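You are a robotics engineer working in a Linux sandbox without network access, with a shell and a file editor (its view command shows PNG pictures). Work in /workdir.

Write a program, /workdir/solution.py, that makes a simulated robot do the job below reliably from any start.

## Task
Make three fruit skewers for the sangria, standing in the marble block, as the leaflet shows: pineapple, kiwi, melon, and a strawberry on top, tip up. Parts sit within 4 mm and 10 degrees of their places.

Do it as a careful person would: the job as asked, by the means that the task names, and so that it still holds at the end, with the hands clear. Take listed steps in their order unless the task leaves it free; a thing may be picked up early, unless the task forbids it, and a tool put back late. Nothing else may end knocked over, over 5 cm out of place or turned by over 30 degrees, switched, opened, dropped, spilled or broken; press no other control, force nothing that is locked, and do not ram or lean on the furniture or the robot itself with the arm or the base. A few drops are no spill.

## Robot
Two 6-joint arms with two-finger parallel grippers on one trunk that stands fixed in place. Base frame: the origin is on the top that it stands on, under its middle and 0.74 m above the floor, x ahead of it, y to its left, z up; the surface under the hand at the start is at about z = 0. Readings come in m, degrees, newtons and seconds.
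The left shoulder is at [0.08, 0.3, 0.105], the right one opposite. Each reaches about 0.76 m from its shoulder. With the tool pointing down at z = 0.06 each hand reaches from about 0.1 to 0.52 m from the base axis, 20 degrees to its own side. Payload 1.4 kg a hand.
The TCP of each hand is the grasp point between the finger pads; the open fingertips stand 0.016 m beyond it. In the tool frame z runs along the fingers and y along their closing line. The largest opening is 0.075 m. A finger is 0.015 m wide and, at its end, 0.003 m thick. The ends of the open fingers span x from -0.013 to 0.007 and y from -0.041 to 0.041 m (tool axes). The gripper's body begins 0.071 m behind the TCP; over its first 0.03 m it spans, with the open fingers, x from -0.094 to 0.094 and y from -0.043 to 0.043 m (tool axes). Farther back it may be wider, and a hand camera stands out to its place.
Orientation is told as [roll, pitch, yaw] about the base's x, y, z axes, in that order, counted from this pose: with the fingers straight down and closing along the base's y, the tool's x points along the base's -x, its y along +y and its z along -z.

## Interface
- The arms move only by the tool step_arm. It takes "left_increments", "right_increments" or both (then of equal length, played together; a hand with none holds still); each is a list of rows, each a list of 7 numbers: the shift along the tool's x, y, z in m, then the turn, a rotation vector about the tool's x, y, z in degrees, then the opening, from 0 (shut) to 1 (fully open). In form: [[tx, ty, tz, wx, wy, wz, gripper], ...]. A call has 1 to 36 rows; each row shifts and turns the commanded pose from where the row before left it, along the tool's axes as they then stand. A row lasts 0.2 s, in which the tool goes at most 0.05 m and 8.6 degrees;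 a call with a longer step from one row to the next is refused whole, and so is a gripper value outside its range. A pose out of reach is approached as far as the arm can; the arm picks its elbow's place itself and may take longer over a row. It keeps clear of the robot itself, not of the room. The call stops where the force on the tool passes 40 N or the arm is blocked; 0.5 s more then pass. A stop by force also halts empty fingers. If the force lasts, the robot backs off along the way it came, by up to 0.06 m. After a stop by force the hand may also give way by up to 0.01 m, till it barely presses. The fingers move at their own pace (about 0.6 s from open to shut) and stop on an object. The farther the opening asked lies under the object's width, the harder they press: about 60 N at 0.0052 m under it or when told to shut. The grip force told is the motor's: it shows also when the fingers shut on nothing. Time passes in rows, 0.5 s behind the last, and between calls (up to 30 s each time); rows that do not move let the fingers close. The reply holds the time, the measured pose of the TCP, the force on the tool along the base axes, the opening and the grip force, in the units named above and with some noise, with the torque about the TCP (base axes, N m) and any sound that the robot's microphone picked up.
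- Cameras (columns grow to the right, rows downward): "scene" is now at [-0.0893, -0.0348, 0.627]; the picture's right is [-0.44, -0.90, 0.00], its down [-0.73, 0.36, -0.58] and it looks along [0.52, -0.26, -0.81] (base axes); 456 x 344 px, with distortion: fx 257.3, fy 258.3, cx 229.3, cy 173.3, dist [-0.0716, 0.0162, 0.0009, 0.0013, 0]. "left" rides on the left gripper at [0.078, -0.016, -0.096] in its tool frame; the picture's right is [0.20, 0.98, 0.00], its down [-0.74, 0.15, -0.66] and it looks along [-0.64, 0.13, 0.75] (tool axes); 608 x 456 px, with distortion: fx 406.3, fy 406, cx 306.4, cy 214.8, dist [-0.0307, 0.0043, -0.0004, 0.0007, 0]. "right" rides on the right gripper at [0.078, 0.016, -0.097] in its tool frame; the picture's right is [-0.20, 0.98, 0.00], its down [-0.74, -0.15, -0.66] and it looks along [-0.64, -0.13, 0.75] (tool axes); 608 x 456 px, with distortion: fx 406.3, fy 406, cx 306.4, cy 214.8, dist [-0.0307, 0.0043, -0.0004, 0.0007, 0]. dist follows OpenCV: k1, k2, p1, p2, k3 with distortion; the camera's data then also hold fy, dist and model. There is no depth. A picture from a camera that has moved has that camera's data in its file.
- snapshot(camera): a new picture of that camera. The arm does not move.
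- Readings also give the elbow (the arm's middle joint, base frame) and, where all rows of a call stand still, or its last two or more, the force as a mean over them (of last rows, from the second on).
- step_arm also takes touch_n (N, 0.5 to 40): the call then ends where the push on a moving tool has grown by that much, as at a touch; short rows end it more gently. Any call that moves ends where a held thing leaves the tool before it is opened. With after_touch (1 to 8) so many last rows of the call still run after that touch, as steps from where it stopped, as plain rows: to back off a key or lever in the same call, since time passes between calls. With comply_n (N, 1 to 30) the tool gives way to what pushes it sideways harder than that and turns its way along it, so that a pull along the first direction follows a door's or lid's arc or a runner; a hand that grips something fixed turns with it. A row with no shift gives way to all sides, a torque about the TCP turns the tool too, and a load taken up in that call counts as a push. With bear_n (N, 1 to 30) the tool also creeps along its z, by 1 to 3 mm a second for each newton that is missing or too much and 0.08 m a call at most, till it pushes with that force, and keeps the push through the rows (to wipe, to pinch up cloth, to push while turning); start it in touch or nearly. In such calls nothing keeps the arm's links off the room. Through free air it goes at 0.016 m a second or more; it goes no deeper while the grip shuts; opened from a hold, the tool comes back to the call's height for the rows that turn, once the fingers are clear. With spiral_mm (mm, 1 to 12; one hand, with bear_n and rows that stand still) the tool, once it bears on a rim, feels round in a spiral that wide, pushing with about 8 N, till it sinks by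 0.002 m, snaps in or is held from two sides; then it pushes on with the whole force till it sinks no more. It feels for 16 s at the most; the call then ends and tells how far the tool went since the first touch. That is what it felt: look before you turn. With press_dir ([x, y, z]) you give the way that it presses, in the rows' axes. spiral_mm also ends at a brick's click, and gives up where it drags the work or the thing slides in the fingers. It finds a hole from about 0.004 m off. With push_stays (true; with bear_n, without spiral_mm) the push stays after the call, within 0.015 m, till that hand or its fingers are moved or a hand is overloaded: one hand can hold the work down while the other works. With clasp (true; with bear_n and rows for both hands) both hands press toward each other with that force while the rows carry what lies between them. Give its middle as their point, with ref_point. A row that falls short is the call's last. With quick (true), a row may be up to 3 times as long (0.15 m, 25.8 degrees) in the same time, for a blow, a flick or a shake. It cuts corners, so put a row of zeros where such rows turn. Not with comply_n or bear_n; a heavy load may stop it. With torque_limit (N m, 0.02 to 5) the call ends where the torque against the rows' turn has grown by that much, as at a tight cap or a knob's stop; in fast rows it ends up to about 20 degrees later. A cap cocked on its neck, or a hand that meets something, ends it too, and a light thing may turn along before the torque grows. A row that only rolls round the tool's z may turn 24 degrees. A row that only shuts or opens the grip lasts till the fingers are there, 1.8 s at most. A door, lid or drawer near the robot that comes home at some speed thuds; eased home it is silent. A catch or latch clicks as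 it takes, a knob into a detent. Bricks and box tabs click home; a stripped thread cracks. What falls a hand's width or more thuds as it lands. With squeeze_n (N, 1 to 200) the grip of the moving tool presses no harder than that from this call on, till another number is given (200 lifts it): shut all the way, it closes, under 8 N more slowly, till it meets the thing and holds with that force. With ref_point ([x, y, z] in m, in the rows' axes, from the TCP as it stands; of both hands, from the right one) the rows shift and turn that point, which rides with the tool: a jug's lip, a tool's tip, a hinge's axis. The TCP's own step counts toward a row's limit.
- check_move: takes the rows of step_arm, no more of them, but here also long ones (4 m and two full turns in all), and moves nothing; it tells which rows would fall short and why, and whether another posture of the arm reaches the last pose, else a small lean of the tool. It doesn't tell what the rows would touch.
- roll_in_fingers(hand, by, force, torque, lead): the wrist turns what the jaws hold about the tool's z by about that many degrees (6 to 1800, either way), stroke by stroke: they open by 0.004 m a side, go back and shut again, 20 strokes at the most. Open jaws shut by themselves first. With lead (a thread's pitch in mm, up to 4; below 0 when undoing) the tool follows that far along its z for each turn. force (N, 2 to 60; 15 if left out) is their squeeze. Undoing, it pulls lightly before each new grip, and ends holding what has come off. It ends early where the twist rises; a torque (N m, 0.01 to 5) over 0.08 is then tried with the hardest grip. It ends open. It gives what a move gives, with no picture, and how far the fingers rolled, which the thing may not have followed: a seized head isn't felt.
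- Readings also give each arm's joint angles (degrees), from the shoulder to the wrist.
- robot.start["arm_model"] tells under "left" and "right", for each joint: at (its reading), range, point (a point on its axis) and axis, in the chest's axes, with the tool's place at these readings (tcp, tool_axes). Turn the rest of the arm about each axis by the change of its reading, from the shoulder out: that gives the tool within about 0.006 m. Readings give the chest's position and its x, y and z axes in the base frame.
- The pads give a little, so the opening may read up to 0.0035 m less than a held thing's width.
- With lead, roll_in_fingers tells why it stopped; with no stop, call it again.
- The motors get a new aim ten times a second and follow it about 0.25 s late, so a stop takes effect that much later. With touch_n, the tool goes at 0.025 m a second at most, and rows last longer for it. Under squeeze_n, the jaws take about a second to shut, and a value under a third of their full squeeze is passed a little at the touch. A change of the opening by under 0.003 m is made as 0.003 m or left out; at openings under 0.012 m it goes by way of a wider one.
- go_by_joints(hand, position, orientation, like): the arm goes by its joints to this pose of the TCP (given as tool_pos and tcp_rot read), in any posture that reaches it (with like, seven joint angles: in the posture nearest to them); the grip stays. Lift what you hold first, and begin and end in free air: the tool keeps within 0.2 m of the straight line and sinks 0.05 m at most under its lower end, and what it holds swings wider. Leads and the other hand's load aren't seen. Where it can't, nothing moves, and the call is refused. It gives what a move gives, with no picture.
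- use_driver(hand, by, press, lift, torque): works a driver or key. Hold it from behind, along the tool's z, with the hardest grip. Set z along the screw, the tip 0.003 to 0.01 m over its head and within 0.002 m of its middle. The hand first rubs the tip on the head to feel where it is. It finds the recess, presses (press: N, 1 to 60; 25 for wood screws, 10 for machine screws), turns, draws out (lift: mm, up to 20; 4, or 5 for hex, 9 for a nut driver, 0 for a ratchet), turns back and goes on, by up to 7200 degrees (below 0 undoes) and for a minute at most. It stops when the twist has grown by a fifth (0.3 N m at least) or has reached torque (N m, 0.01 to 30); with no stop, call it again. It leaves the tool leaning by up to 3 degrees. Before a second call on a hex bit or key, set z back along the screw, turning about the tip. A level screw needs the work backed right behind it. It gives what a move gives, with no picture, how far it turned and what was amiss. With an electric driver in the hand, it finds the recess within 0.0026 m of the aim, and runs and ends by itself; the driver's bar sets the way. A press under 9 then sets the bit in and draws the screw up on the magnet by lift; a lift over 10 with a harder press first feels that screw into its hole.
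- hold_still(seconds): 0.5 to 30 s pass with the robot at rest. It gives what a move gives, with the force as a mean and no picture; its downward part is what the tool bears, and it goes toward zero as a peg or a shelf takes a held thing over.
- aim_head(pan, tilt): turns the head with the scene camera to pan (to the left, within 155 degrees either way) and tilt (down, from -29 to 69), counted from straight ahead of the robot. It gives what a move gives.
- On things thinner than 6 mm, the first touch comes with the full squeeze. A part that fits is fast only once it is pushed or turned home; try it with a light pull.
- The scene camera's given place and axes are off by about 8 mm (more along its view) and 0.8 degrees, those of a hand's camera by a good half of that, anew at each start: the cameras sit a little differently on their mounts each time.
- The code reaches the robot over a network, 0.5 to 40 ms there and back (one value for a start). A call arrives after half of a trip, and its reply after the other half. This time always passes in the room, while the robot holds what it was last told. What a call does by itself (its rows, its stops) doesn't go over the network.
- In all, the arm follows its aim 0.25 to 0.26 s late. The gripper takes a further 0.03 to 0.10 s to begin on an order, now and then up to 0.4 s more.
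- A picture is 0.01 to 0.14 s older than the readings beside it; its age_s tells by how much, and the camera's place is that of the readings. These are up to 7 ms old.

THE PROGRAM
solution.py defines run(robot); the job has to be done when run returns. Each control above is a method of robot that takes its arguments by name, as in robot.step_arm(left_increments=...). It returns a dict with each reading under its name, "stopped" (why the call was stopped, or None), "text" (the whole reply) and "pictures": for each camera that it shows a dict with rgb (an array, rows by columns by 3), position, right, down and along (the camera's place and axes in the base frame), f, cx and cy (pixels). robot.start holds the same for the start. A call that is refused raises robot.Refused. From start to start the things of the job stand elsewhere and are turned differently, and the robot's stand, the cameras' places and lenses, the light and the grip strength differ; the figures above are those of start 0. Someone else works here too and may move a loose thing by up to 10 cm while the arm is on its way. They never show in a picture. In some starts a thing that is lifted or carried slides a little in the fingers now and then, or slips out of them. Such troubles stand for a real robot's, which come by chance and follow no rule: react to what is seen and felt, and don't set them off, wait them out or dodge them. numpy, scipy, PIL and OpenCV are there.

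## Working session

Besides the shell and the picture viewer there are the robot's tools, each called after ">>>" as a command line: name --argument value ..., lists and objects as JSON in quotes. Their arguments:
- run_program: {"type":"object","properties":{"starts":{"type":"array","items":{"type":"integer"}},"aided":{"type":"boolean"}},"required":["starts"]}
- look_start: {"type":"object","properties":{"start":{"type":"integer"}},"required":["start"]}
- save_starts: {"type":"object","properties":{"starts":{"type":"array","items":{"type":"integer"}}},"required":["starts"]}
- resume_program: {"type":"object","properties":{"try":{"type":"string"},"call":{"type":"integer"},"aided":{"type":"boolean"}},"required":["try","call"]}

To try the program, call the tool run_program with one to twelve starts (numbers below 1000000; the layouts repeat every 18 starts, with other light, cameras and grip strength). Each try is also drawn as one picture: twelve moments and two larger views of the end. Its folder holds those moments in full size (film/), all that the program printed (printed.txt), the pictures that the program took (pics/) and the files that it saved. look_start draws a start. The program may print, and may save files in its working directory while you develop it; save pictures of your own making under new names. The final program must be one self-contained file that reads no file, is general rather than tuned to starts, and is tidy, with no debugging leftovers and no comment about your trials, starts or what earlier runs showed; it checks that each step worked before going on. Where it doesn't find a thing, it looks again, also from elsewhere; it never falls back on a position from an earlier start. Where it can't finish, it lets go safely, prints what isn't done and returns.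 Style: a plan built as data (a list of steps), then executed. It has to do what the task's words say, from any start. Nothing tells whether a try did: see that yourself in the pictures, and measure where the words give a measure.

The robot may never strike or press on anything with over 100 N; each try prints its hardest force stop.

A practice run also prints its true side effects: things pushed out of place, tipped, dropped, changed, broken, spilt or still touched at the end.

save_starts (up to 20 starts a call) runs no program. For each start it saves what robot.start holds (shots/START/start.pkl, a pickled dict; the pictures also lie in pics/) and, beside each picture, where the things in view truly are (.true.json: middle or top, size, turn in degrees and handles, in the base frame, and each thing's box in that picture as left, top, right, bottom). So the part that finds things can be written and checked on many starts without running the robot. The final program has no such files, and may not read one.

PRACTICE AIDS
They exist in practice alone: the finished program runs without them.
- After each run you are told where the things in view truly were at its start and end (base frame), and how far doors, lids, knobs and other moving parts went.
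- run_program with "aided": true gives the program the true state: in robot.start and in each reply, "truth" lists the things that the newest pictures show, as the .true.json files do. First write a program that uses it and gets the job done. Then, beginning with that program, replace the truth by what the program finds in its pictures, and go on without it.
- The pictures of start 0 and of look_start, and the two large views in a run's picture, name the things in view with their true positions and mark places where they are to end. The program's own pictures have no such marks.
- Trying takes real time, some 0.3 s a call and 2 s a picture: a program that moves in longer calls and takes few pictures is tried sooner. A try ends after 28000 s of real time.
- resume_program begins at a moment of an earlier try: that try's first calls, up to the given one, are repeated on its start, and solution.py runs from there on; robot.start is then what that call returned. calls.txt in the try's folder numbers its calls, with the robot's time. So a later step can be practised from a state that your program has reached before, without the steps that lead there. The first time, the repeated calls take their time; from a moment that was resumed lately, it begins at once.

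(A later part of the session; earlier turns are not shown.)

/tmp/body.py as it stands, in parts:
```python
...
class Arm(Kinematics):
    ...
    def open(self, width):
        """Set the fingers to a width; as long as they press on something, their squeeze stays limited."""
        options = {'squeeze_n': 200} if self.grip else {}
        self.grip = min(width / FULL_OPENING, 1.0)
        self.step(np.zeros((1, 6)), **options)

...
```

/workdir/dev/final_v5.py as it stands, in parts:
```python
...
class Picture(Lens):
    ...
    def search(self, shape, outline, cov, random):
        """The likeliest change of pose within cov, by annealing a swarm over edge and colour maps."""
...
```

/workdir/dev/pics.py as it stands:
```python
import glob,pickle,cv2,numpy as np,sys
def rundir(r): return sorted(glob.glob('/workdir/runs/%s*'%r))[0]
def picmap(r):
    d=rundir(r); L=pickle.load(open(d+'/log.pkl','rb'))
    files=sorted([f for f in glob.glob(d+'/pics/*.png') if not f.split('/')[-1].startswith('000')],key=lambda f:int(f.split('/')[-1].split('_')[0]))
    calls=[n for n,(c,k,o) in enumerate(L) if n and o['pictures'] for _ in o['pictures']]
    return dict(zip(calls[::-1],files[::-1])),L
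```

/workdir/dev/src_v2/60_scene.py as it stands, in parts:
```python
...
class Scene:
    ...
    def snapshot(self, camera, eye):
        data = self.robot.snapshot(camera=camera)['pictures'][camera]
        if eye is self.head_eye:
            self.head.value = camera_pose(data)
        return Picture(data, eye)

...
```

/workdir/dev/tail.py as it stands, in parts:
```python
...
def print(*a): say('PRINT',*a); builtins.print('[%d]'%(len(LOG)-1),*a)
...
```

```bash
cd /workdir && awk '$1>=455' runs/028_start2004/log.txt | cut -c1-200; cat dev/mock.py | head -120
```

```text
455   look r bl hid| me 0.96/78 p0.5 c0 | 
456   move r 1 legs to [-62.  -5. 132.  17.  92.   0.] [ 218. -591.   47.] off [0.9 0.3 0.8] F [0.9, -0.5, 2.3]
457   look r bl hid| me 0.97/92 p0.4 c0 | 
458   move r 1 legs to [-62.  -4. 132.  16.  92.  -0.] [ 219. -593.   41.] off [ 0.4 -0.8  1.2] F [0.2, -0.8, 2.0]
459   move r 1 legs to [-62.  -3. 133.  14.  92.  -0.] [ 221. -596.   37.] off [-0.2 -0.6  1.2] F [-2.3, 5.4, -0.2]
460   move r 1 legs to [-62.  -2. 133.  13.  92.  -0.] [ 222. -602.   35.] off [ 0.5  1.8 -1.5] F [1.0, 0.5, 3.1]
461   move r 1 legs to [-62.  -0. 133.  12.  92.   0.] [ 222. -602.   28.] off [ 0.9 -1.6  1.3] F [-3.3, 4.9, 0.0]
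462   move r 1 legs to [-62.   1. 133.  10.  92.   0.] [ 224. -606.   25.] off [ 0.4 -0.7 -0.4] F [0.0, 1.9, 1.4]
462 settle 0 calls, left [ 1.4 -0.1 -0.4]
464 shut [(27.6, 20.5), (27.9, 5.7)]
465   move r 1 legs to [-62.  -4. 125.  22.  92.   0.] [ 225. -608.   70.] off [ 0.1 -0.5  0.6] F [0.1, 0.2, -3.1]
466   move r 2 legs to [ 26. -54. 117.  84. 108.  23.] [ 154. -287.  200.] off [0.7 1.3 1.3] F [0.0, -0.9, 3.7]
467   look r me 0.74/64 p0.8 c18 | bl 0.98/47 c1 | sk 0.96/87 c1 | st 0.90/45 p0.9 c0 | me 0.93/26 p0.8 c0 | sk hid| ki 0.91/49 p0.8 c0 | H[3.4 0.  0.4] -45
467 PRINT melon 3: the right arm cannot follow a straight line there
468   look r me 0.68/58 p0.8 c5 | bl 0.98/47 c0 | st 0.94/47 p0.9 c0 | me 0.93/26 p0.8 c0 | sk hid| ki 0.91/48 p0.8 c0 | H[3.3 0.  0.6] -46
468 PRINT melon 3: the right arm cannot get there
469   look r me 0.66/57 p0.8 c3 me? 0.68/59 p0.8 c2 me? 0.67/58 p0.8 c1 X| me 0.66/56 p0.8 c3 | bl 0.98/47 c0 | st 0.92/46 p0.9 c0 | me 0.93/26 p0.8 c0 | sk hid| ki 0.91/48 p0.8 c0 | H[3.1 0.  0.8] -4
469 PRINT melon 3: the right arm cannot get there
470   look r me 0.69/59 p0.8 c2 | bl 0.98/47 c0 | st 0.94/47 p0.9 c0 | me 0.96/27 p0.8 c1 | sk hid| ki 0.91/48 p0.8 c0 | H[3.  0.  0.9] -46
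471   move r 1 legs to [ 76. -20. 142.  13. 106.  12.] [165. -15.  70.] off [-1.6  1.3  1.6] F [1.0, 0.4, 2.5]
472   look r me 0.73/62 p0.8 c3 | bl hid| H[3. 0. 1.] -46
473 settle 1 calls, left [0.8 0.1 1.5]
474   move r 1 legs to [ 76. -19. 143.  12. 105.  12.] [162. -15.  62.] off [0.9 0.9 2.6] F [-0.3, -0.4, 3.1]
475   move r 1 legs to [ 76. -19. 144.  10. 105.  12.] [162. -14.  58.] off [ 0.2 -0.2  1.6] F [1.1, 0.4, 2.4]
476   move r 1 legs to [ 76. -18. 145.   9. 105.  12.] [163. -15.  53.] off [-0.2  1.   0.7] F [0.6, 0.2, 2.3]
477   move r 1 legs to [ 76. -18. 146.   7. 105.  12.] [162. -14.  47.] off [ 1.  -0.3  1.2] F [-0.4, -0.5, 3.2]
478   move r 1 legs to [ 76. -17. 147.   5. 105.  12.] [163. -14.  42.] off [-0.   0.2  1.3] F [0.0, -0.3, 2.1]
479   move r 1 legs to [ 76. -16. 148.   4. 105.  12.] [163. -14.  36.] off [0.  0.4 1.9] F [-0.8, -1.7, 2.3]
480   move r 1 legs to [ 76. -15. 149.   2. 105.  12.] [163. -15.  30.] off [-0.   0.6  1.9] F [-0.2, 0.4, 2.4]
481   move r 1 legs to [ 76. -15. 150.   0. 105.  12.] [163. -14.  26.] off [0.1 0.  0.9] F [0.6, 0.0, 2.4]
483   move r 1 legs to [ 79. -27. 149.  14. 108.  15.] [145. -40.  56.] off [ 0.1 -1.1  1.2] F [2.0, 0.0, -2.8]
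483 set_down done
483 choose melon hole 0 right at [166.  -9.   5.] tilt 30 t=1052s
485   move r 2 legs to [ 59. -13. 126.  44.  72. -36.] [173. -52.  90.] off [ 0.5  0.6 -0.3] F [1.0, -0.9, 1.8]
486   look r bl hid| me 0.97/77 p0.9 c1 | 
487   move r 1 legs to [ 62.  -7. 130.  31.  73. -33.] [169. -27.  49.] off [ 0.8 -0.7  0.8] F [1.3, -0.4, 2.4]
488   look r bl hid| me 0.94/90 p0.8 c1 | 
489   move r 1 legs to [ 63.  -6. 131.  30.  73. -32.] [168. -25.  44.] off [0.3 0.9 0.2] F [1.2, -0.1, 2.0]
490   move r 1 legs to [ 63.  -5. 131.  29.  74. -32.] [168. -21.  39.] off [-0.3 -0.3  0.7] F [2.2, -0.7, 2.1]
491   move r 1 legs to [ 64.  -4. 131.  27.  74. -32.] [167. -19.  34.] off [ 0.9  0.8 -0. ] F [1.2, 0.0, 1.7]
492   move r 1 legs to [ 64.  -3. 132.  26.  74. -31.] [167. -16.  29.] off [0.3 0.8 0.2] F [2.1, -0.5, 2.3]
493   move r 1 legs to [ 65.  -2. 132.  25.  74. -31.] [167. -14.  24.] off [0.5 0.8 0.6] F [0.6, -1.8, 2.7]
493 settle 0 calls, left [0.5 0.8 0.5]
495 shut [(27.9, 5.9), (27.9, 6.1)]
496   move r 1 legs to [ 65.  -6. 125.  36.  74. -31.] [167. -15.  66.] off [-1.   1.7  1.8] F [-1.0, 1.0, -2.3]
497   move r 2 legs to [ 17. -50. 116.  86. 101.  17.] [ 152. -286.  197.] off [1.1 0.2 1.4] F [0.0, 3.6, 3.5]
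498   look r me 0.95/93 p0.5 c1 | bl 0.99/80 c1 | sk 0.94/98 c2 | st 0.83/30 p0.9 c1 | me 0.89/24 p0.9 c0 | sk hid| ki 0.94/48 p0.8 c0 | H[-1.8 -0.2 -1.7] -29
499   move r 1 legs to [ 15. -50. 117.  85. 100.  16.] [ 152. -286.  192.] off [ 0.9  0.1 -0.2] F [-0.5, 1.9, 2.3]
501 settle 2 calls, left [ 0.2 -0.1 -0.3]
502   look r me 0.95/94 p0.5 c0 | bl 0.99/85 c3 | sk 0.94/102 c2 | st 0.76/26 p0.9 c1 | me 0.93/26 p0.8 c0 | sk hid| ki 0.96/48 p0.8 c0 | H[-1.8 -0.2 -1.8] -29
503   move r 1 legs to [ 16. -51. 120.  84. 100.  17.] [ 154. -286.  181.] off [-0.8 -0.2 -0.8] F [0.2, -2.8, 0.4]
504   look r me 0.91/89 p0.5 c0 | bl 1.00/91 c2 | sk 0.89/89 c1 | st 0.91/21 p0.8 c0 | me 0.93/25 p0.8 c0 | sk hid| ki 0.86/44 p0.8 c0 | H[-1.8 -0.2 -1.8] -29
505   move r 1 legs to [ 16. -54. 128.  80. 100.  17.] [ 153. -285.  154.] off [-0.3 -0.4 -0.3] F [0.2, 0.0, 2.7]
507   move r 1 legs to [ 13. -47. 116.  83.  99.  14.] [ 166. -284.  197.] off [ 0.  -1.2 -0.1] F [-2.1, 2.2, -3.5]
508   move r 2 legs to [ 35. -31. 119.  86. 108.  67.] [ 175. -227.  157.] off [-1.  -0.3  0.4] F [1.4, -0.7, 1.5]
509   look r bl 0.99/156 c0 | sk 0.90/83 c1 | me 1.00/67 p0.7 c0 | ki 0.97/68 p0.9 c0 | pi 1.00/38 p0.6 c1 | st 0.89/50 p0.7 c1 | me 1.00/26 p0.8 c2 | 
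509 choose strawberry hole 0 right at [229. -93.   5.] tilt 36 t=1108s
511   move r 1 legs to [ 64. -33. 141.  40. 110.  29.] [ 187. -120.   86.] off [-0.4  0.6 -1. ] F [1.5, 1.2, 2.6]
512   look r bl hid| st 0.98/90 p0.8 c0 | 
513   move r 1 legs to [ 60. -27. 145.  29. 108.  25.] [ 204. -107.   55.] off [ 0.  -0.6 -0. ] F [-1.1, 1.2, 1.6]
514   look r bl hid| st 0.96/103 p0.7 c0 | 
515   move r 1 legs to [ 60. -26. 146.  27. 108.  25.] [ 206. -106.   50.] off [1.1 0.5 0.7] F [-1.4, 1.2, 2.7]
516   move r 1 legs to [ 59. -25. 146.  26. 108.  24.] [ 209. -104.   45.] off [0.6 0.1 0.8] F [-1.8, 0.8, 1.9]
517   move r 1 legs to [ 59. -24. 146.  24. 107.  24.] [ 212. -103.   41.] off [0.4 0.8 0.8] F [-2.1, 1.3, 1.9]
518   move r 1 legs to [ 58. -22. 147.  22. 107.  24.] [ 216. -102.   36.] off [0.1 0.9 1.5] F [-3.2, 0.9, 3.7]
519   move r 1 legs to [ 58. -21. 147.  20. 107.  23.] [ 217. -100.   32.] off [1.3 0.8 0.5] F [-0.6, 1.4, 1.7]
520   move r 1 legs to [ 57. -20. 148.  19. 107.  23.] [220. -98.  27.] off [1.2 0.6 1.2] F [-1.7, 1.1, 2.9]
521   move r 1 legs to [ 57. -19. 148.  17. 106.  23.] [224. -97.  22.] off [0.7 0.7 1.7] F [-1.9, -0.2, 0.2]
522 settle 1 calls, left [ 0.2 -0.   0.9]
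524 shut [(30.4, 5.5), (30.4, 5.4)]
525   move r 1 legs to [ 58. -23. 140.  29. 108.  23.] [223. -98.  66.] off [0.5 2.6 2.2] F [1.0, 0.3, -2.5]
526   move r 2 legs to [ 30. -55. 118.  85. 110.  26.] [ 153. -285.  198.] off [-1.1 -0.8  0.5] F [1.4, -1.9, 2.4]
527   look r st 0.73/75 p0.8 c31 st? 0.73/75 p0.8 c15 | bl 0.98/46 c0 | sk 0.94/90 c1 | st 0.96/45 p0.9 c0 | me 0.89/25 p0.8 c1 | sk hid| ki 0.81/39 p0.8 c0 | H[ 1.1 -0.1  1.3] -40
527 PRINT strawberry 3: the right arm cannot follow a straight line there
528   look r st 0.85/87 p0.8 c6 | bl 0.98/46 c0 | st 0.98/46 p0.9 c0 | me 0.93/26 p0.8 c0 | sk hid| ki 0.81/39 p0.8 c0 | H[ 1.1 -0.1  1.6] -42
528 PRINT strawberry 3: the right arm cannot get there
529   look r st 0.86/89 p0.8 c3 | bl 0.96/45 c0 | st 0.96/45 p0.9 c0 | me 0.89/25 p0.8 c0 | sk hid| ki 0.81/39 p0.8 c0 | H[ 1.  -0.1  1.7] -42
529 PRINT strawberry 3: the right arm cannot get there
530   look r st 0.87/90 p0.8 c1 | bl 0.96/45 c0 | st 0.94/44 p0.9 c0 | me 0.89/25 p0.8 c1 | sk hid| ki 0.85/41 p0.8 c0 | H[ 0.9 -0.1  1.8] -42
531   move r 1 legs to [ 57.  -1. 125.  18. 114.  17.] [302. -29.  70.] off [0.4 0.7 0.9] F [1.1, 0.7, 1.8]
532   look r st 0.80/83 p0.9 c2 | bl hid| H[ 0.9 -0.1  1.7] -42
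533 settle 1 calls, left [ 0.1 -0.1  1.3]
534   move r 1 legs to [ 57.   0. 125.  17. 114.  17.] [302. -28.  64.] off [0.5 0.8 0.3] F [0.5, -0.4, 3.1]
535   move r 1 legs to [ 57.   1. 126.  16. 114.  17.] [302. -27.  59.] off [-0.  -0.2 -0.3] F [0.8, -0.9, 2.8]
536   move r 1 legs to [ 57.   1. 127.  14. 114.  17.] [302. -28.  54.] off [ 0.1  0.1 -0.4] F [0.6, 0.1, 1.9]
537   move r 1 legs to [ 57.   2. 128.  13. 114.  17.] [302. -27.  49.] off [-0.1 -0.5 -0.7] F [-0.1, -1.0, 2.4]
538   move r 1 legs to [ 57.   2. 129.  12. 114.  17.] [302. -27.  42.] off [0.1 0.1 0.5] F [-0.1, -0.7, 2.1]
539   move r 1 legs to [ 57.   3. 129.  10. 114.  17.] [300. -26.  36.] off [ 1.2 -0.7  0.9] F [0.1, 0.0, 2.3]
540   move r 1 legs to [ 57.   3. 130.   9. 114.  17.] [300. -27.  31.] off [0.6 0.4 1. ] F [2.6, 2.8, 1.7]
541   move r 1 legs to [ 57.   4. 131.   8. 114.  17.] [301. -28.  26.] off [-0.5  1.2  0.5] F [0.6, 0.4, 2.3]
543   move r 1 legs to [ 60.  -5. 131.  17. 117.  20.] [275. -39.  59.] off [-0.3 -0.4 -0.3] F [2.2, -0.2, -3.1]
543 set_down done
543 choose strawberry hole 0 right at [308. -25.   5.] tilt 36 t=1172s
545   move r 1 legs to [ 56.  -8. 125.  30. 108.  24.] [262. -47.  84.] off [ 0.9 -0.3  0.4] F [-0.3, 0.6, -2.5]
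546   look r bl hid| st 0.96/88 p0.8 c0 | 
547   move r 1 legs to [ 54.  -2. 127.  21. 106.  22.] [284. -39.  55.] off [ 0.1  0.3 -0. ] F [-1.7, 0.9, 2.9]
548   look r bl hid| st 0.86/91 p0.7 c1 | 
549   move r 1 legs to [ 53.  -1. 127.  20. 106.  22.] [287. -38.  50.] off [-0.3  0.5  0.5] F [-1.3, 0.5, 2.2]
550   move r 1 legs to [ 53.   0. 127.  19. 106.  22.] [289. -36.  46.] off [-0.1  0.6  0.4] F [-0.6, 1.0, 1.0]
551   move r 1 legs to [ 53.   1. 127.  18. 106.  21.] [292. -34.  41.] off [-0.2  0.2  0.2] F [-3.4, -2.5, -0.6]
552   move r 1 legs to [ 53.   2. 127.  17. 106.  21.] [295. -33.  37.] off [0.1 0.8 0.4] F [-3.7, -2.5, 0.4]
553   move r 1 legs to [ 52.   3. 127.  16. 106.  21.] [297. -31.  32.] off [ 1.  -0.1  0.6] F [-3.5, -3.0, -0.6]
554   move r 1 legs to [ 52.   5. 127.  15. 106.  21.] [303. -28.  30.] off [-1.9 -1.5 -1.4] F [-1.6, -0.2, -0.4]
555   move r 1 legs to [ 52.   6. 127.  14. 105.  21.] [305. -27.  25.] off [-0.6 -0.8 -1. ] F [-2.3, -1.7, 0.6]
556 settle 1 calls, left [ 0.1 -1.1  0.3]
558 shut [(30.4, 5.2), (30.4, 5.3)]
559   move r 1 legs to [ 52.   2. 120.  24. 105.  19.] [302. -27.  67.] off [0.8 0.5 1.1] F [1.9, 1.8, -3.7]
560   move r 1 legs to [ 17. -55. 118.  83. 100.  12.] [ 153. -286.  199.] off [0.3 0.2 0.1] F [-0.1, 2.7, -2.7]
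561   look r st 0.66/70 p0.8 c6 st? 0.66/70 p0.8 c4 st? 0.75/79 p0.9 c1 | bl 1.00/54 c0 | sk 0.89/83 c0 | st 0.98/46 p0.8 c0 | me 0.93/26 p0.8 c0 | sk hid| ki 0.96/47 p0.8 c0 | H[-0.3 -0.2  0.8] -39
562   move r 1 legs to [ 42. -56. 120.  86. 117.  31.] [ 150. -287.  192.] off [1.3 1.  1.3] F [0.4, -1.8, 1.1]
563 settle 1 calls, left [ 0.1 -0.1  0.9]
564   look r st 0.64/67 p0.9 c10 st? 0.67/71 p0.9 c1 st? 0.69/73 p0.9 c0 | bl 0.97/39 c4 | sk 0.90/86 c1 | st 0.96/46 p0.9 c1 | me 0.97/28 p0.8 c1 | sk hid| ki 0.89/39 p0.8 c0 | H[-0.3 -0.2  1.5] -43
564 PRINT strawberry 3: the right arm cannot follow a straight line there
565   look r st 0.67/70 p0.8 c5 st? 0.70/73 p0.8 c0 | bl 0.98/40 c0 | st 0.91/43 p0.9 c1 | me 0.93/27 p0.8 c0 | sk hid| ki 0.89/39 p0.8 c0 | H[-0.4 -0.3  1.7] -43
565 PRINT strawberry 3: the right arm cannot get there
566   look r st 0.66/69 p0.8 c4 st? 0.71/74 p0.8 c1 | bl 0.98/40 c0 | st 0.98/47 p0.8 c1 | me 0.97/28 p0.8 c0 | sk hid| ki 0.89/39 p0.8 c0 | H[-0.7 -0.3  1.8] -40
567   move r 1 legs to [ 41. -57. 119.  85. 115.  24.] [ 150. -285.  200.] off [ 0.5 -1.3  0.2] F [1.1, -0.3, -2.1]
568   look r st 0.73/77 p0.9 c4 | bl 1.00/34 c6 | sk 0.90/82 c1 | st 0.93/51 p0.6 c3 | me 0.76/19 p0.8 c1 | sk hid| ki 0.90/38 p0.9 c0 | H[-0.5 -0.3  1.7] -42
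569   move r 1 legs to [ 46. -59. 121.  85. 118.  28.] [ 151. -285.  194.] off [-0.9 -1.6 -0.5] F [1.1, -1.6, 2.6]
571 settle 2 calls, left [ 0.1 -0.1  0.1]
572   look r st 0.71/75 p0.9 c2 | bl 0.96/25 c0 | sk 0.83/83 c2 | st 0.89/47 p0.5 c1 | me 0.95/19 p0.6 c1 | sk hid| ki 0.88/35 p0.9 c0 | H[-0.4 -0.3  1.7] -42
573   move r 1 legs to [ 49. -61. 124.  85. 120.  31.] [ 150. -289.  182.] off [0.8 2.9 0.5] F [-0.7, 1.2, 2.2]
574   look r st 0.66/69 p0.9 c1 st? 0.73/77 p0.9 c1 | bl 0.96/23 c3 | sk 0.74/62 c12 | st 1.00/34 p0.8 c0 | me 0.93/14 p0.6 c0 | sk hid| ki 0.86/31 p1.0 c2 | H[-0.7 -0.3  1.7] -39
575   move r 1 legs to [ 31. -61. 125.  81. 109.  17.] [ 150. -287.  176.] off [1.  0.2 0.6] F [-0.3, 0.9, 2.4]
577   move r 1 legs to [ 32. -53. 113.  85. 108.  17.] [ 156. -283.  222.] off [-1.3  0.4 -1.6] F [-0.7, 0.6, -3.6]
578   move r 2 legs to [ 30. -29. 121.  83.  97.  45.] [ 164. -220.  143.] off [1.1 0.1 0.7] F [-0.9, 0.0, 2.0]
579   look r bl 0.99/203 c1 | sk 0.92/46 c0 | st 0.93/99 p0.5 c0 | me 1.00/36 p0.6 c4 | ki 0.96/69 p0.8 c1 | pi 1.00/39 p0.6 c1 | st hid| 
580   move r 3 legs to [-33. -37. 123.  85.  75. -59.] [ 167. -354.  148.] off [-1.4  0.3 -0.2] F [0.0, -2.5, 3.0]
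581   look r bl 0.94/118 c3 | me 0.95/38 p0.6 c0 | st 0.85/96 p0.8 c0 | sk 0.89/48 c5 | ki 0.94/74 p0.9 c9 | pi 0.98/46 p0.8 c4 | st 0.78/31 p0.6 c2 | 
582   move r 3 legs to [ 30. -28. 120.  83. 108.  74.] [ 194. -229.  142.] off [ 0.7  0.3 -0.1] F [1.7, 2.1, 4.4]
583   look r bl 0.99/190 c1 | me 0.95/36 p0.6 c1 | st 0.89/94 p0.6 c0 | sk 0.82/33 c3 | ki 0.97/71 p1.0 c1 | st 0.83/63 p0.7 c1 | pi 1.00/40 p0.7 c1 | 
583 astray 0 [-0.   0.1  0. ]
585   move r 2 legs to [-128.   22.   57.   72.   90.    0.] [-197. -640.  217.] off [0.6 0.7 2. ] F [4.7, 4.3, -4.5]
585 PRINT All three skewers are made.
585 cpu 128.894223272 real 1294.9061934947968
exec(open('/workdir/dev/lib.py').read())
import json
class Mock:
    Refused=ValueError
    def __init__(s,n):
        s.start=pickle.load(open(f'/workdir/shots/{n}/start.pkl','rb')); T={}
        for f in glob.glob(f'/workdir/shots/{n}/pics/*.true.json'):
            for t in json.load(open(f))['things']: T[(t['name'],tuple(t['centre']))]=t
        s.truth=list(T.values()); s.calls=s.pics=s.rows=0
def mstep(self,rows,**k):
    r=self.robot; r.calls+=1; r.rows+=len(rows)
    self.opening=self.grip*FULL_OPENING or self.want-MM; self.squeeze=10
    self.hand.shape=hand_shape(round(self.opening/MM,1))
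def msend(self,commands):
    self.anchored=True; self.robot.calls+=1+len(commands)//36; self.robot.rows+=len(commands)
def mturn(self,t): self.robot.calls+=1; self.passed(self.q+t)
Arm.anchor=lambda s:setattr(s,"anchored",True); Arm.step=mstep; Arm.send=msend; Arm.nudge=mturn; Arm.catch_up=lambda *a:0
def msurvey(self):
    for a in self.arms: self.park(a)
    if self.block: return
    T=self.robot.truth
    self.block=Thing(self.belief,BLOCK,tpose([t for t in T if NAMES.get(t['name']) is BLOCK][0]),ON_TABLE)
    c=np.array(sorted([t['centre'] for t in T if t['name']=='skewer'],key=lambda c:c[1]))
    self.holder=Thing(self.belief,HOLDER,pose(c[1]*(1,1,0),heading(c[2]-c[0])*UP),ON_TABLE)
    self.all=[(NAMES[t['name']],tpose(t)) for t in T if NAMES.get(t['name']) in FRUITS] if 0 else [(NAMES[t['name']],tpose(t)) for t in T if any(NAMES.get(t['name']) is f for f in FRUITS)]
    for sh in FRUITS:   # hidden ones: put a stand-in on a free grid place of the nearest plate
        while sum(a is sh for a,_ in self.all)<3:
            P=np.array([p[:3,3] for _,p in self.all]); D=cdist(P,P); cand=[P[a]+P[b]-P[c] for a in range(len(P)) for b in range(len(P)) for c in range(len(P)) if max(D[a,c],D[b,c])<.09 and .09<D[a,b]<.12]
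            cand=[c for c in cand if cdist([c],P).min()>.05]; self.all.append((sh,pose(cand[0])))
    self.hints=[(1,sh,p[:3,3]) for sh,p in self.all]; self.wall=max(t.pose[0,3] for t in self.things())+.03
def mlook(self,arm,*w):
    self.robot.pics+=1; self.picture=arm; d=arm.robot.start['pictures'][arm.side]; pic=Picture.__new__(Picture); pic.eye=arm.eye; pic.dist=np.array(d['dist']); pic.focal=np.array([d['f']]*2); pic.middle=np.array([d['cx'],d['cy']]); pic.size=np.array([608,456])
    others=[o for a in self.arms for o in(a.hand,a.load) if o]+self.things()
    for t in w[:1]:
        o=pic.outline(t.shape,t.pose,pic.blockers(t.shape,t.pose,[x for x in others if x is not t]))
        if len(o.pixels)<30: print('   little seen',t.shape.name,len(o.pixels))
    return []
def mdisc(self,arm):
    for sh,p in self.all[:]:
        v=carry(inverse(arm.eye.pose),p[:3,3])
        if abs(v[0]/v[2])<.7 and abs(v[1]/v[2])<.5 and norm(v)<.45: self.loose.append(Thing(self.belief,sh,p,ON_PLATE)); self.all=[x for x in self.all if x[1] is not p]
    self.wall=max(t.pose[0,3] for t in self.things())+.03
Job.glance=lambda *a:0; Job.unsure=lambda *a:False; Job.survey=msurvey; Job.look=mlook; Job.discover=mdisc
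_take=Job.take; _open=Arm.open; V='-v' in sys.argv; NOTE=[]
def mtake(self,arm,thing,tilt):
    arm.want=thing.shape.width; NOTE.append('%s%s%d'%(arm.side[0].upper(),thing.shape.name[:2],round(tilt/DEG))); _take(self,arm,thing,tilt)
def mopen(self,w):
    pass
    _open(self,w)
Job.take=mtake; Arm.open=mopen
if __name__=='__main__':
  for n in [int(a) for a in sys.argv[1:] if a.isdigit()]:
    r=Mock(n); t0=time.time(); NOTE.clear(); run(r); print(n,'calls',r.calls,'pics',r.pics,'rows',r.rows,'%.0fs'%(time.time()-t0),' '.join(NOTE),flush=True)
```

```bash
cd /workdir && cat dev/sheet.py | head -50; python3 dev/sheet.py 028_start2004 3 1.0 o c100,100,520,456 335 340 367 467 498 527
```

```text
exec(open('/workdir/dev/lib.py').read()); exec(open('/workdir/dev/pics.py').read())
# sheet.py RUN cols scale [o] [cX0,Y0,X1,Y1] calls...
run,cols,sc=sys.argv[1],int(sys.argv[2]),float(sys.argv[3]); M,L=picmap(run); rest=sys.argv[4:]
S=pickle.load(open(rundir(run)+'/states.pkl','rb')) if 'o' in rest else {}
crop=[list(map(int,a[1:].split(','))) for a in rest if a[0]=='c']
calls=[]
for a in rest:
    if a[0].isdigit():
        lo,hi=map(int,(a.split('-')*2)[:2]); calls+=[n for n in sorted(M) if lo<=n<=hi]
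SH={s.name:s for s in (BLOCK,HOLDER,SKEWER,*FRUITS)}
class E_: pass
ims=[]
for n in calls:
    im=cv2.imread(M[n]); cam=list(L[n][2]['pictures'])[0]; d=dict(L[n][2]['pictures'][cam],rgb=im)
    im=cv2.resize(im,None,fx=sc,fy=sc,interpolation=cv2.INTER_AREA if sc<1 else cv2.INTER_CUBIC)
    if n in S:
        e=E_(); e.pose=S[n]['eye']; lens=Lens(d,e); ops=iter(S[n]['openings'])
        for name,P,_ in S[n]['things']:
            sh=hand_shape(round(next(ops)/MM,1)) if name=='hand' else SH[name]
            for p in lens.outline(sh,P,[],6).pixels: cv2.circle(im,tuple(int(round(v)) for v in ((p+.5)*sc-.5)*16),12,(255,255,0),-1,cv2.LINE_AA,4)
    if cam!='scene': im=im[::-1,::-1].copy()
    if crop: x0,y0,x1,y1=[int(v*sc) for v in crop[0]]; im=im[y0:y1,x0:x1].copy()
    cv2.putText(im,str(n),(4,14),0,0.5,(0,255,255),1); ims.append(im)
tile(ims,cols)
```

View /workdir/v/a.png

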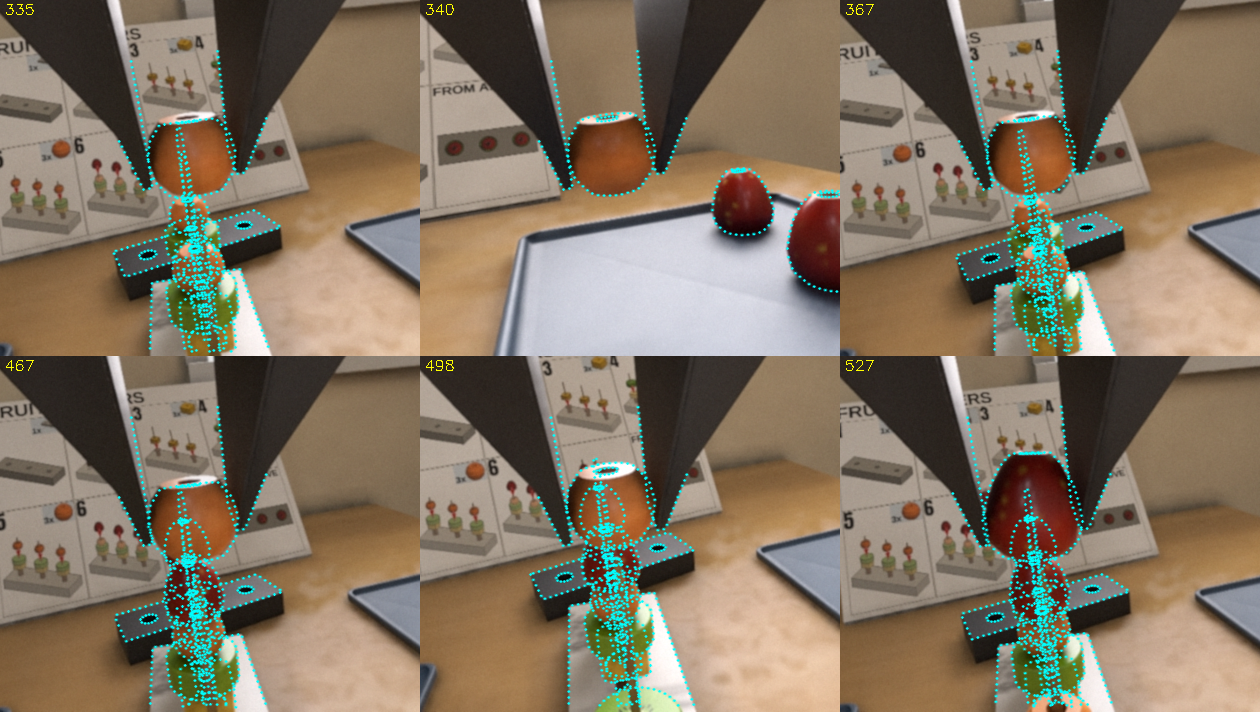

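```bash
cd /workdir && ls runs/027_start2004/pics | head -8; ls runs/027_start2004/pics | wc -l; grep -n go_by runs/027_start2010/calls.txt runs/027_start2004/calls.txt; cat dev/pics.py; python3 - <<'E'
import glob,cv2,numpy as np
ims=[]
for run in ('027_start2004','027_start2010'):
    calls=[l.split() for l in open(f'/workdir/runs/{run}/calls.txt')]
    snaps=[int(c[0]) for c in calls if c[3]=='snapshot']
    files=sorted(f for f in glob.glob(f'/workdir/runs/{run}/pics/*.png'))
    print(len(snaps),len(files),files[:5])
E
```

```text
000_left.json
000_left.png
000_right.json
000_right.png
000_scene.json
000_scene.png
010_scene.json
010_scene.png
264
runs/027_start2010/calls.txt:1:1 0.8 s go_by_joints
runs/027_start2010/calls.txt:4:4 10.3 s go_by_joints
runs/027_start2010/calls.txt:245:245 466.7 s go_by_joints
runs/027_start2004/calls.txt:1:1 0.8 s go_by_joints
runs/027_start2004/calls.txt:4:4 8.9 s go_by_joints
runs/027_start2004/calls.txt:287:287 458.6 s go_by_joints
import glob,pickle,cv2,numpy as np,sys
def rundir(r): return sorted(glob.glob('/workdir/runs/%s*'%r))[0]
def picmap(r):
    d=rundir(r); L=pickle.load(open(d+'/log.pkl','rb'))
    files=sorted([f for f in glob.glob(d+'/pics/*.png') if not f.split('/')[-1].startswith('000')],key=lambda f:int(f.split('/')[-1].split('_')[0]))
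    calls=[n for n,(c,k,o) in enumerate(L) if n and o['pictures'] for _ in o['pictures']]
    return dict(zip(calls[::-1],files[::-1])),L
129 132 ['/workdir/runs/027_start2004/pics/000_left.png', '/workdir/runs/027_start2004/pics/000_right.png', '/workdir/runs/027_start2004/pics/000_scene.png', '/workdir/runs/027_start2004/pics/010_scene.png', '/workdir/runs/027_start2004/pics/013_right.png']
120 123 ['/workdir/runs/027_start2010/pics/000_left.png', '/workdir/runs/027_start2010/pics/000_right.png', '/workdir/runs/027_start2010/pics/000_scene.png', '/workdir/runs/027_start2010/pics/010_scene.png', '/workdir/runs/027_start2010/pics/014_right.png']
```

```bash
cd /workdir && sed -n 236,256p runs/027_start2010/calls.txt | tr '\n' ';'; python3 - <<'E'
import glob,cv2,numpy as np
ims=[]
for run,mid in (('027_start2004',285),('027_start2010',243)):
    calls=[l.split() for l in open(f'/workdir/runs/{run}/calls.txt')]
    snaps=[int(c[0]) for c in calls if c[3]=='snapshot']
    files=sorted((f for f in glob.glob(f'/workdir/runs/{run}/pics/*.png') if not f.split('/')[-1].startswith('000')),key=lambda f:int(f.split('/')[-1].split('_')[0]))
    M=dict(zip(snaps,files)); sel=[s for s in snaps if s<mid][-1:]+[s for s in snaps if s>mid][:3]
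    for s in sel:
        im=cv2.imread(M[s]); im=im[::-1,::-1].copy() if 'scene' not in M[s] else im
        im=cv2.resize(im,(380,285)); cv2.putText(im,f'{run[-4:]} {s}',(4,14),0,.5,(0,255,255),1); ims.append(im)
cv2.imwrite('/workdir/v/a.png',np.vstack([np.hstack(ims[:4]),np.hstack(ims[4:])]))
E
```

```text
236 456.6 s step_arm;237 457.5 s step_arm;238 458.4 s step_arm;239 459.4 s step_arm;240 460.1 s step_arm;241 462.4 s step_arm;242 463.3 s step_arm;243 465.0 s step_arm;244 465.9 s step_arm;245 466.7 s go_by_joints;246 468.4 s step_arm;247 470.7 s step_arm;248 478.4 s step_arm;249 479.1 s step_arm;250 486.9 s step_arm;251 487.8 s step_arm;252 487.8 s snapshot;253 490.1 s step_arm;254 490.1 s snapshot;255 491.3 s step_arm;256 492.2 s step_arm;
```

View /workdir/v/a.png

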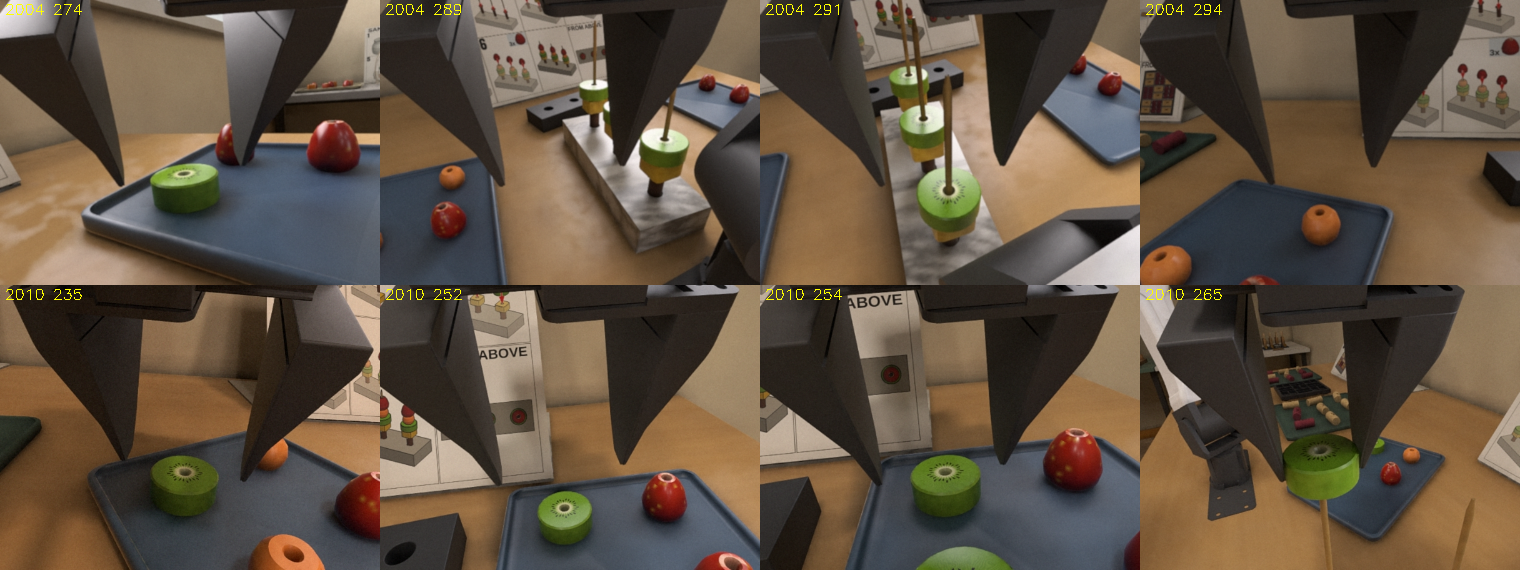

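```bash
cd /workdir && cat > solution.py <<'E'
import cv2, numpy as np
def run(robot):
    print(robot.start['text'][:1500]); print(robot.start['stopped'])
    for side in ('right','left'):
        r=robot.snapshot(camera=side); print(side, r[side+'_opening'], r[side+'_grasp_force'])
E
grep -h "shut" runs/028_start2004/log.txt runs/028_start2010/log.txt | cut -c1-80 | tr '\n' ';'
```

```text
42 shut [(3.1, 23.4), (3.1, 23.4)];66 shut [(3.4, 16.4), (3.4, 16.3)];92 shut [(3.4, 23.3), (3.4, 23.0)];127 shut [(27.6, 7.4), (27.6, 7.7)];152 shut [(27.3, 8.1), (27.3, 6.4)];176 shut [(28.2, 3.6), (28.2, 3.9)];201 shut [(37.2, 5.3), (37.2, 5.2)];225 shut [(37.2, 5.8), (37.2, 5.6)];249 shut [(38.1, 3.3), (38.1, 2.6)];277 shut [(28.5, 1.9), (28.5, 2.1)];303 shut [(27.9, 7.3), (27.9, 6.7)];332 shut [(27.9, 5.4), (27.9, 5.8)];363 shut [(27.9, 7.0), (27.9, 5.7)];403 shut [(31.3, 2.2), (31.3, 1.8)];430 shut [(30.4, 5.2), (30.4, 6.4)];464 shut [(27.6, 20.5), (27.9, 5.7)];495 shut [(27.9, 5.9), (27.9, 6.1)];524 shut [(30.4, 5.5), (30.4, 5.4)];558 shut [(30.4, 5.2), (30.4, 5.3)];43 shut [(3.2, 23.6), (3.2, 23.5)];76 shut [(2.9, 22.2), (2.9, 22.5)];107 shut [(3.2, 23.3), (3.2, 22.7)];138 shut [(27.7, 6.9), (27.7, 7.0)];173 shut [(27.4, 8.2), (27.7, 7.1)];205 shut [(27.7, 5.5), (27.7, 6.0)];229 shut [(37.8, 4.9), (37.8, 4.7)];253 shut [(38.2, 2.4), (38.2, 3.0)];294 shut [(37.8, 3.5), (37.8, 3.3)];322 shut [(28.1, 6.2), (28.1, 6.5)];348 shut [(28.1, 6.6), (28.1, 5.7)];378 shut [(28.1, 6.2), (28.1, 6.0)];404 shut [(30.6, 4.2), (30.6, 4.6)];437 shut [(30.6, 4.5), (30.6, 4.7)];466 shut [(31.0, 3.4), (31.0, 3.3)];
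```

>>> resume_program --try "027_start2004" --call 285

```text
start 2004: the program crashed; ended at 456 s after 1 calls; force stops 0; side effects: none; picture: runs/029_start2004/film.png
truly, at the start (base frame, m): marble skewer block middle [0.233, -0.297, 0.016], turned 173.0 degrees; skewer middle [0.41, -0.273, 0.086], turned -79.0 degrees; pineapple chunk middle [0.169, -0.013, 0.015], turned 90.0 degrees; kiwi round middle [0.297, -0.536, 0.013], turned 81.0 degrees; melon ball middle [0.304, -0.105, 0.017], turned 56.0 degrees; hulled strawberry middle [0.298, -0.612, 0.021], turned 47.0 degrees; skewer middle [0.42, -0.327, 0.086], turned -79.0 degrees; pineapple chunk middle [0.161, -0.088, 0.015], turned 22.0 degrees; kiwi round middle [0.369, -0.535, 0.013], turned 13.0 degrees; melon ball middle [0.241, -0.021, 0.017], turned -12.0 degrees; hulled strawberry middle [0.37, -0.611, 0.021], turned -21.0 degrees; skewer middle [0.431, -0.381, 0.086], turned -79.0 degrees; pineapple chunk middle [0.225, -0.538, 0.015], turned -38.0 degrees; kiwi round middle [0.312, -0.029, 0.013], turned -63.0 degrees; melon ball middle [0.226, -0.613, 0.017], turned -72.0 degrees; hulled strawberry middle [0.232, -0.096, 0.021], turned -97.0 degrees
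truly, at the end (base frame, m): marble skewer block middle [0.233, -0.297, 0.016], turned 173.0 degrees; skewer middle [0.308, -0.306, 0.09], turned -83.0 degrees; pineapple chunk middle [0.308, -0.305, 0.067], turned -6.0 degrees; kiwi round middle [0.234, -0.296, 0.085], turned 125.0 degrees; melon ball middle [0.304, -0.105, 0.017], turned 56.0 degrees; hulled strawberry middle [0.298, -0.612, 0.021], turned 47.0 degrees; skewer middle [0.234, -0.297, 0.09], turned -42.0 degrees; pineapple chunk middle [0.233, -0.296, 0.067], turned -4.0 degrees; kiwi round middle [0.159, -0.289, 0.085], turned 52.0 degrees; melon ball middle [0.241, -0.021, 0.017], turned -12.0 degrees; hulled strawberry middle [0.37, -0.611, 0.021], turned -21.0 degrees; skewer middle [0.159, -0.288, 0.09], turned -96.0 degrees; pineapple chunk middle [0.159, -0.289, 0.067], turned -3.0 degrees; kiwi round middle [0.309, -0.305, 0.085], turned -102.0 degrees; melon ball middle [0.226, -0.613, 0.017], turned -72.0 degrees; hulled strawberry middle [0.232, -0.096, 0.021], turned -97.0 degrees
clock: 455.7
left_tool_pos: [-0.2073, 0.6371, 0.2223]
left_tcp_rot: [0.7, -29.0, 127.9]
left_ft_force: [-0.5, -1.0, 0.5]
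left_ft_torque: [-0.01, 0.02, 0.0]
left_opening: 0.075
left_grasp_force: 0.0
left_joint angles: [-128.2, 22.9, 0.0, 56.1, 71.9, 90.5, -0.3]
left_elbow: [-0.0158, 0.397, 0.3481]
right_tool_pos: [0.1566, -0.2904, 0.2014]
right_tcp_rot: [-1.7, -36.1, -2.4]
right_ft_force: [0.4, -1.0, 1.4]
right_ft_torque: [0.03, 0.08, 0.14]
right_opening: 0.0211
right_grasp_force: 0.0
right_joint angles: [26.5, -53.8, 0.0, 117.2, 84.7, 108.1, 24.2]
right_elbow: [-0.113, -0.3859, 0.261]
right joints allow a turn about the tool's z of: [50.0, -10.0]
chest position: [0.0, -0.0002, 0.1051]
chest axes: [[1.0, 0.0, 0.0], [0.0, 1.0, 0.0], [0.0, 0.0, 1.0]]
head pan, tilt: [-38.0, 57.0]
stopped in row 21 (right hand): the held thing left the tool; the commanded pose is now the measured one
stopped in row 21 (right hand): the held thing left the tool; the commanded pose is now the measured one
Traceback (most recent call last):
  File "solution.py", line 5, in run
    r=robot.snapshot(camera=side); print(side, r[side+'_opening'], r[side+'_grasp_force'])
                                               ~^^^^^^^^^^^^^^^^^
KeyError: 'right_opening'
```

>>> resume_program --try "027_start2010" --call 243

```text
start 2010: the program crashed; ended at 465 s after 1 calls; force stops 0; side effects: none; picture: runs/030_start2010/film.png
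truly, at the start (base frame, m): marble skewer block middle [0.204, -0.046, 0.016], turned -33.0 degrees; skewer middle [0.367, -0.057, 0.086], turned -83.0 degrees; pineapple chunk middle [0.202, 0.202, 0.015], turned 125.0 degrees; kiwi round middle [0.337, -0.27, 0.013], turned 80.0 degrees; melon ball middle [0.365, 0.203, 0.017], turned 91.0 degrees; hulled strawberry middle [0.338, -0.346, 0.021], turned 46.0 degrees; skewer middle [0.374, -0.112, 0.086], turned -83.0 degrees; pineapple chunk middle [0.238, 0.135, 0.015], turned 57.0 degrees; kiwi round middle [0.409, -0.269, 0.013], turned 12.0 degrees; melon ball middle [0.266, 0.236, 0.017], turned 23.0 degrees; hulled strawberry middle [0.41, -0.345, 0.021], turned -22.0 degrees; skewer middle [0.38, -0.167, 0.086], turned -83.0 degrees; pineapple chunk middle [0.265, -0.27, 0.015], turned -39.0 degrees; kiwi round middle [0.329, 0.27, 0.013], turned -28.0 degrees; melon ball middle [0.266, -0.346, 0.017], turned -73.0 degrees; hulled strawberry middle [0.302, 0.169, 0.021], turned -62.0 degrees
truly, at the end (base frame, m): marble skewer block middle [0.204, -0.046, 0.016], turned -33.0 degrees; skewer middle [0.267, -0.087, 0.09], turned -81.0 degrees; pineapple chunk middle [0.141, -0.005, 0.068], turned 146.0 degrees; kiwi round middle [0.337, -0.27, 0.013], turned 80.0 degrees; melon ball middle [0.365, 0.203, 0.017], turned 91.0 degrees; hulled strawberry middle [0.338, -0.346, 0.021], turned 46.0 degrees; skewer middle [0.204, -0.046, 0.09], turned -118.0 degrees; pineapple chunk middle [0.203, -0.046, 0.068], turned 55.0 degrees; kiwi round middle [0.409, -0.269, 0.013], turned 12.0 degrees; melon ball middle [0.266, 0.236, 0.017], turned 23.0 degrees; hulled strawberry middle [0.41, -0.345, 0.021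], turned -22.0 degrees; skewer middle [0.141, -0.004, 0.09], turned -21.0 degrees; pineapple chunk middle [0.267, -0.086, 0.068], turned 58.0 degrees; kiwi round middle [0.328, 0.27, 0.013], turned -29.0 degrees; melon ball middle [0.266, -0.346, 0.017], turned -73.0 degrees; hulled strawberry middle [0.302, 0.169, 0.021], turned -62.0 degrees
clock: 465.0
left_tool_pos: [0.328, 0.2688, 0.0732]
left_tcp_rot: [1.6, -25.4, -21.7]
left_ft_force: [-1.7, 2.1, -0.9]
left_ft_torque: [-0.03, -0.01, -0.04]
left_opening: 0.0259
left_grasp_force: 0.2
left_joint angles: [5.7, -13.0, 0.0, 128.9, 39.3, 84.7, -14.5]
left_elbow: [0.0212, 0.304, 0.362]
right_tool_pos: [-0.2048, -0.6332, 0.2212]
right_tcp_rot: [0.2, -28.3, -128.7]
right_ft_force: [2.1, 0.9, -1.5]
right_ft_torque: [-0.01, 0.0, 0.06]
right_opening: 0.0428
right_grasp_force: 0.1
right_joint angles: [-128.6, 22.4, 0.0, 56.8, 72.4, 89.9, 0.1]
right_elbow: [-0.0149, -0.3938, 0.349]
left joints allow a turn about the tool's z of: [110.0, -140.0]
chest position: [0.0001, 0.0001, 0.1051]
chest axes: [[1.0, 0.0, 0.0], [0.0, 1.0, 0.0], [0.0, 0.0, 1.0]]
head pan, tilt: [-10.1, 57.2]
stopped in row 7 (left hand): the held thing left the tool; the commanded pose is now the measured one
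stopped in row 7 (left hand): the held thing left the tool; the commanded pose is now the measured one
Traceback (most recent call last):
  File "solution.py", line 5, in run
    r=robot.snapshot(camera=side); print(side, r[side+'_opening'], r[side+'_grasp_force'])
                                               ~^^^^^^^^^^^^^^^^^
KeyError: 'right_opening'
```

```bash
cd /workdir && cp dev/final_v5.py solution.py; grep -l -E "slipped|left the tool" runs/*/printed.txt | while read f; do echo $f: $(grep -E "slipped|left the tool" $f | cut -c1-120); done; python3 - <<'E'
import glob,re,numpy as np
F={}
for f in sorted(glob.glob('/workdir/runs/02[5-8]*/log.txt')):
    for l in open(f):
        m=re.search(r'shut \[\(([\d.]+), ([\d.]+)\), \(([\d.]+), ([\d.]+)\)',l)
        if m:
            w,g=float(m[3]),float(m[4]); k='sk' if w<6 else 'ki' if w>35 else 'other'; F.setdefault(k,[]).append(g)
for k,v in F.items(): print(k,len(v),np.percentile(v,[0,2,10,50,90,98,100]))
E
cat dev/stat.py | head -40
```

```text
runs/014_start0/printed.txt: [222] kiwi 2: the right arm was stopped: stopped in row 1 (right hand): the held thing left the tool; the commanded pose [228] kiwi 2: the right arm was stopped: stopped in row 1 (right hand): the held thing left the tool; the commanded pose [238] kiwi 2: the right arm was stopped: stopped in row 1 (right hand): the held thing left the tool; the commanded pose [298] kiwi 3: the right arm was stopped: stopped in row 1 (right hand): the held thing left the tool; the commanded pose [384] melon 2: the right arm was stopped: stopped in row 1 (right hand): the held thing left the tool; the commanded pos [431] strawberry 1: the right arm was stopped: stopped in row 1 (right hand): the held thing left the tool; the commande [462] strawberry 2: the right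 arm was stopped: stopped in row 1 (right hand): the held thing left the tool; the commande
runs/014_start14/printed.txt: [139] pineapple 3: the left arm was stopped: stopped in row 1 (left hand): the held thing left the tool; the commanded p [193] kiwi 2: the left arm was stopped: stopped in row 1 (left hand): the held thing left the tool; the commanded pose i [220] kiwi 3: the left arm was stopped: stopped in row 1 (left hand): the held thing left the tool; the commanded pose i [279] melon 2: the left arm was stopped: stopped in row 1 (left hand): the held thing left the tool; the commanded pose [289] melon 2: the left arm was stopped: stopped in row 1 (left hand): the held thing left the tool; the commanded pose [299] melon 2: the left arm was stopped: stopped in row 1 (left hand): the held thing left the tool; the commanded pose [382] strawberry 2: the left arm was stopped: stopped in row 1 (left hand): the held thing left the tool; the commanded [395] strawberry 2: the left arm was stopped: stopped in row 1 (left hand): the held thing left the tool; the commanded
runs/014_start3/printed.txt: [113] pineapple 1: the right arm was stopped: stopped in row 1 (right hand): the held thing left the tool; the commanded [194] kiwi 1: the right arm was stopped: stopped in row 1 (right hand): the held thing left the tool; the commanded pose [203] kiwi 1: the right arm was stopped: stopped in row 15 (right hand): the held thing left the tool; the commanded pos [221] kiwi 2: the right arm was stopped: stopped in row 1 (right hand): the held thing left the tool; the commanded pose [228] kiwi 2: the right arm was stopped: stopped in row 1 (right hand): the held thing left the tool; the commanded pose [235] kiwi 2: the right arm was stopped: stopped in row 1 (right hand): the held thing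 left the tool; the commanded pose [267] kiwi 3: the left arm was stopped: stopped in row 1 (left hand): the held thing left the tool; the commanded pose i
runs/023_start90/printed.txt: [146] pineapple 1: the pineapple slipped out of the fingers [262] kiwi 1: the kiwi slipped out of the fingers [312] kiwi 3: the kiwi slipped out of the fingers [359] melon 1: the melon slipped out of the fingers [469] strawberry 1: the strawberry slipped out of the fingers [534] strawberry 2: the strawberry slipped out of the fingers
runs/023_start91/printed.txt: [181] pineapple 1: the pineapple slipped out of the fingers [288] kiwi 1: the kiwi slipped out of the fingers [335] kiwi 3: the kiwi slipped out of the fingers [382] melon 1: the melon slipped out of the fingers [480] strawberry 1: the strawberry slipped out of the fingers [536] strawberry 2: the strawberry slipped out of the fingers
runs/023_start94/printed.txt: [134] pineapple 1: the pineapple slipped out of the fingers [243] kiwi 1: the kiwi slipped out of the fingers [291] kiwi 3: the kiwi slipped out of the fingers [335] melon 1: the melon slipped out of the fingers [442] strawberry 1: the strawberry slipped out of the fingers [499] strawberry 2: the strawberry slipped out of the fingers
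runs/027_start2004/printed.txt: kiwi 3: the kiwi slipped out of the fingers
runs/027_start2010/printed.txt: kiwi 1: the kiwi slipped out of the fingers
runs/029_start2004/printed.txt: stopped in row 21 (right hand): the held thing left the tool; the commanded pose is now the measured one stopped in row 21 (right hand): the held thing left the tool; the commanded pose is now the measured one
runs/030_start2010/printed.txt: stopped in row 7 (left hand): the held thing left the tool; the commanded pose is now the measured one stopped in row 7 (left hand): the held thing left the tool; the commanded pose is now the measured one
sk 84 [16.2   16.63  19.23  22.15  23.5   24.434 24.6  ]
other 257 [1.8   1.912 2.9   5.8   7.1   7.6   8.   ]
ki 84 [1.7   2.13  2.8   4.45  5.5   6.602 6.8  ]
import re,sys,glob,numpy as np
# descents: per part, the lateral stray and the shortfall of each descent
tot={}
for f in sorted(sum([glob.glob('/workdir/runs/%s*/log.txt'%a) for a in sys.argv[1:]],[])):
    L=open(f).read().split('\n'); out=[]; name=''; cur=[]
    for i,l in enumerate(L):
        if ' choose ' in l and 'NONE' not in l:
            if cur: out.append((name,cur))
            name=l.split()[2][:2]; cur=[]
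        if ' settle ' in l and 'H[' in L[i+1] and ' move ' in L[i+2] and i+3<len(L) and 'H[' in L[i+3]:
            off=np.array(re.search(r'off \[(.*?)\]',L[i+2]).group(1).split(),float); cur.append(off)
    out.append((name,cur))
    print(f.split('/')[3][4:],' '.join('%s:%s'%(n,','.join('%.1f%s'%(np.hypot(*o[:2]),'X' if o[2]<-3.2 else '') for o in c)) for n,c in out if n=='sk' or len(c)>1))
    for n,c in out:
        if c: tot.setdefault(n,[]).append(len(c))
print({n:np.bincount(v).tolist() for n,v in tot.items()})
```

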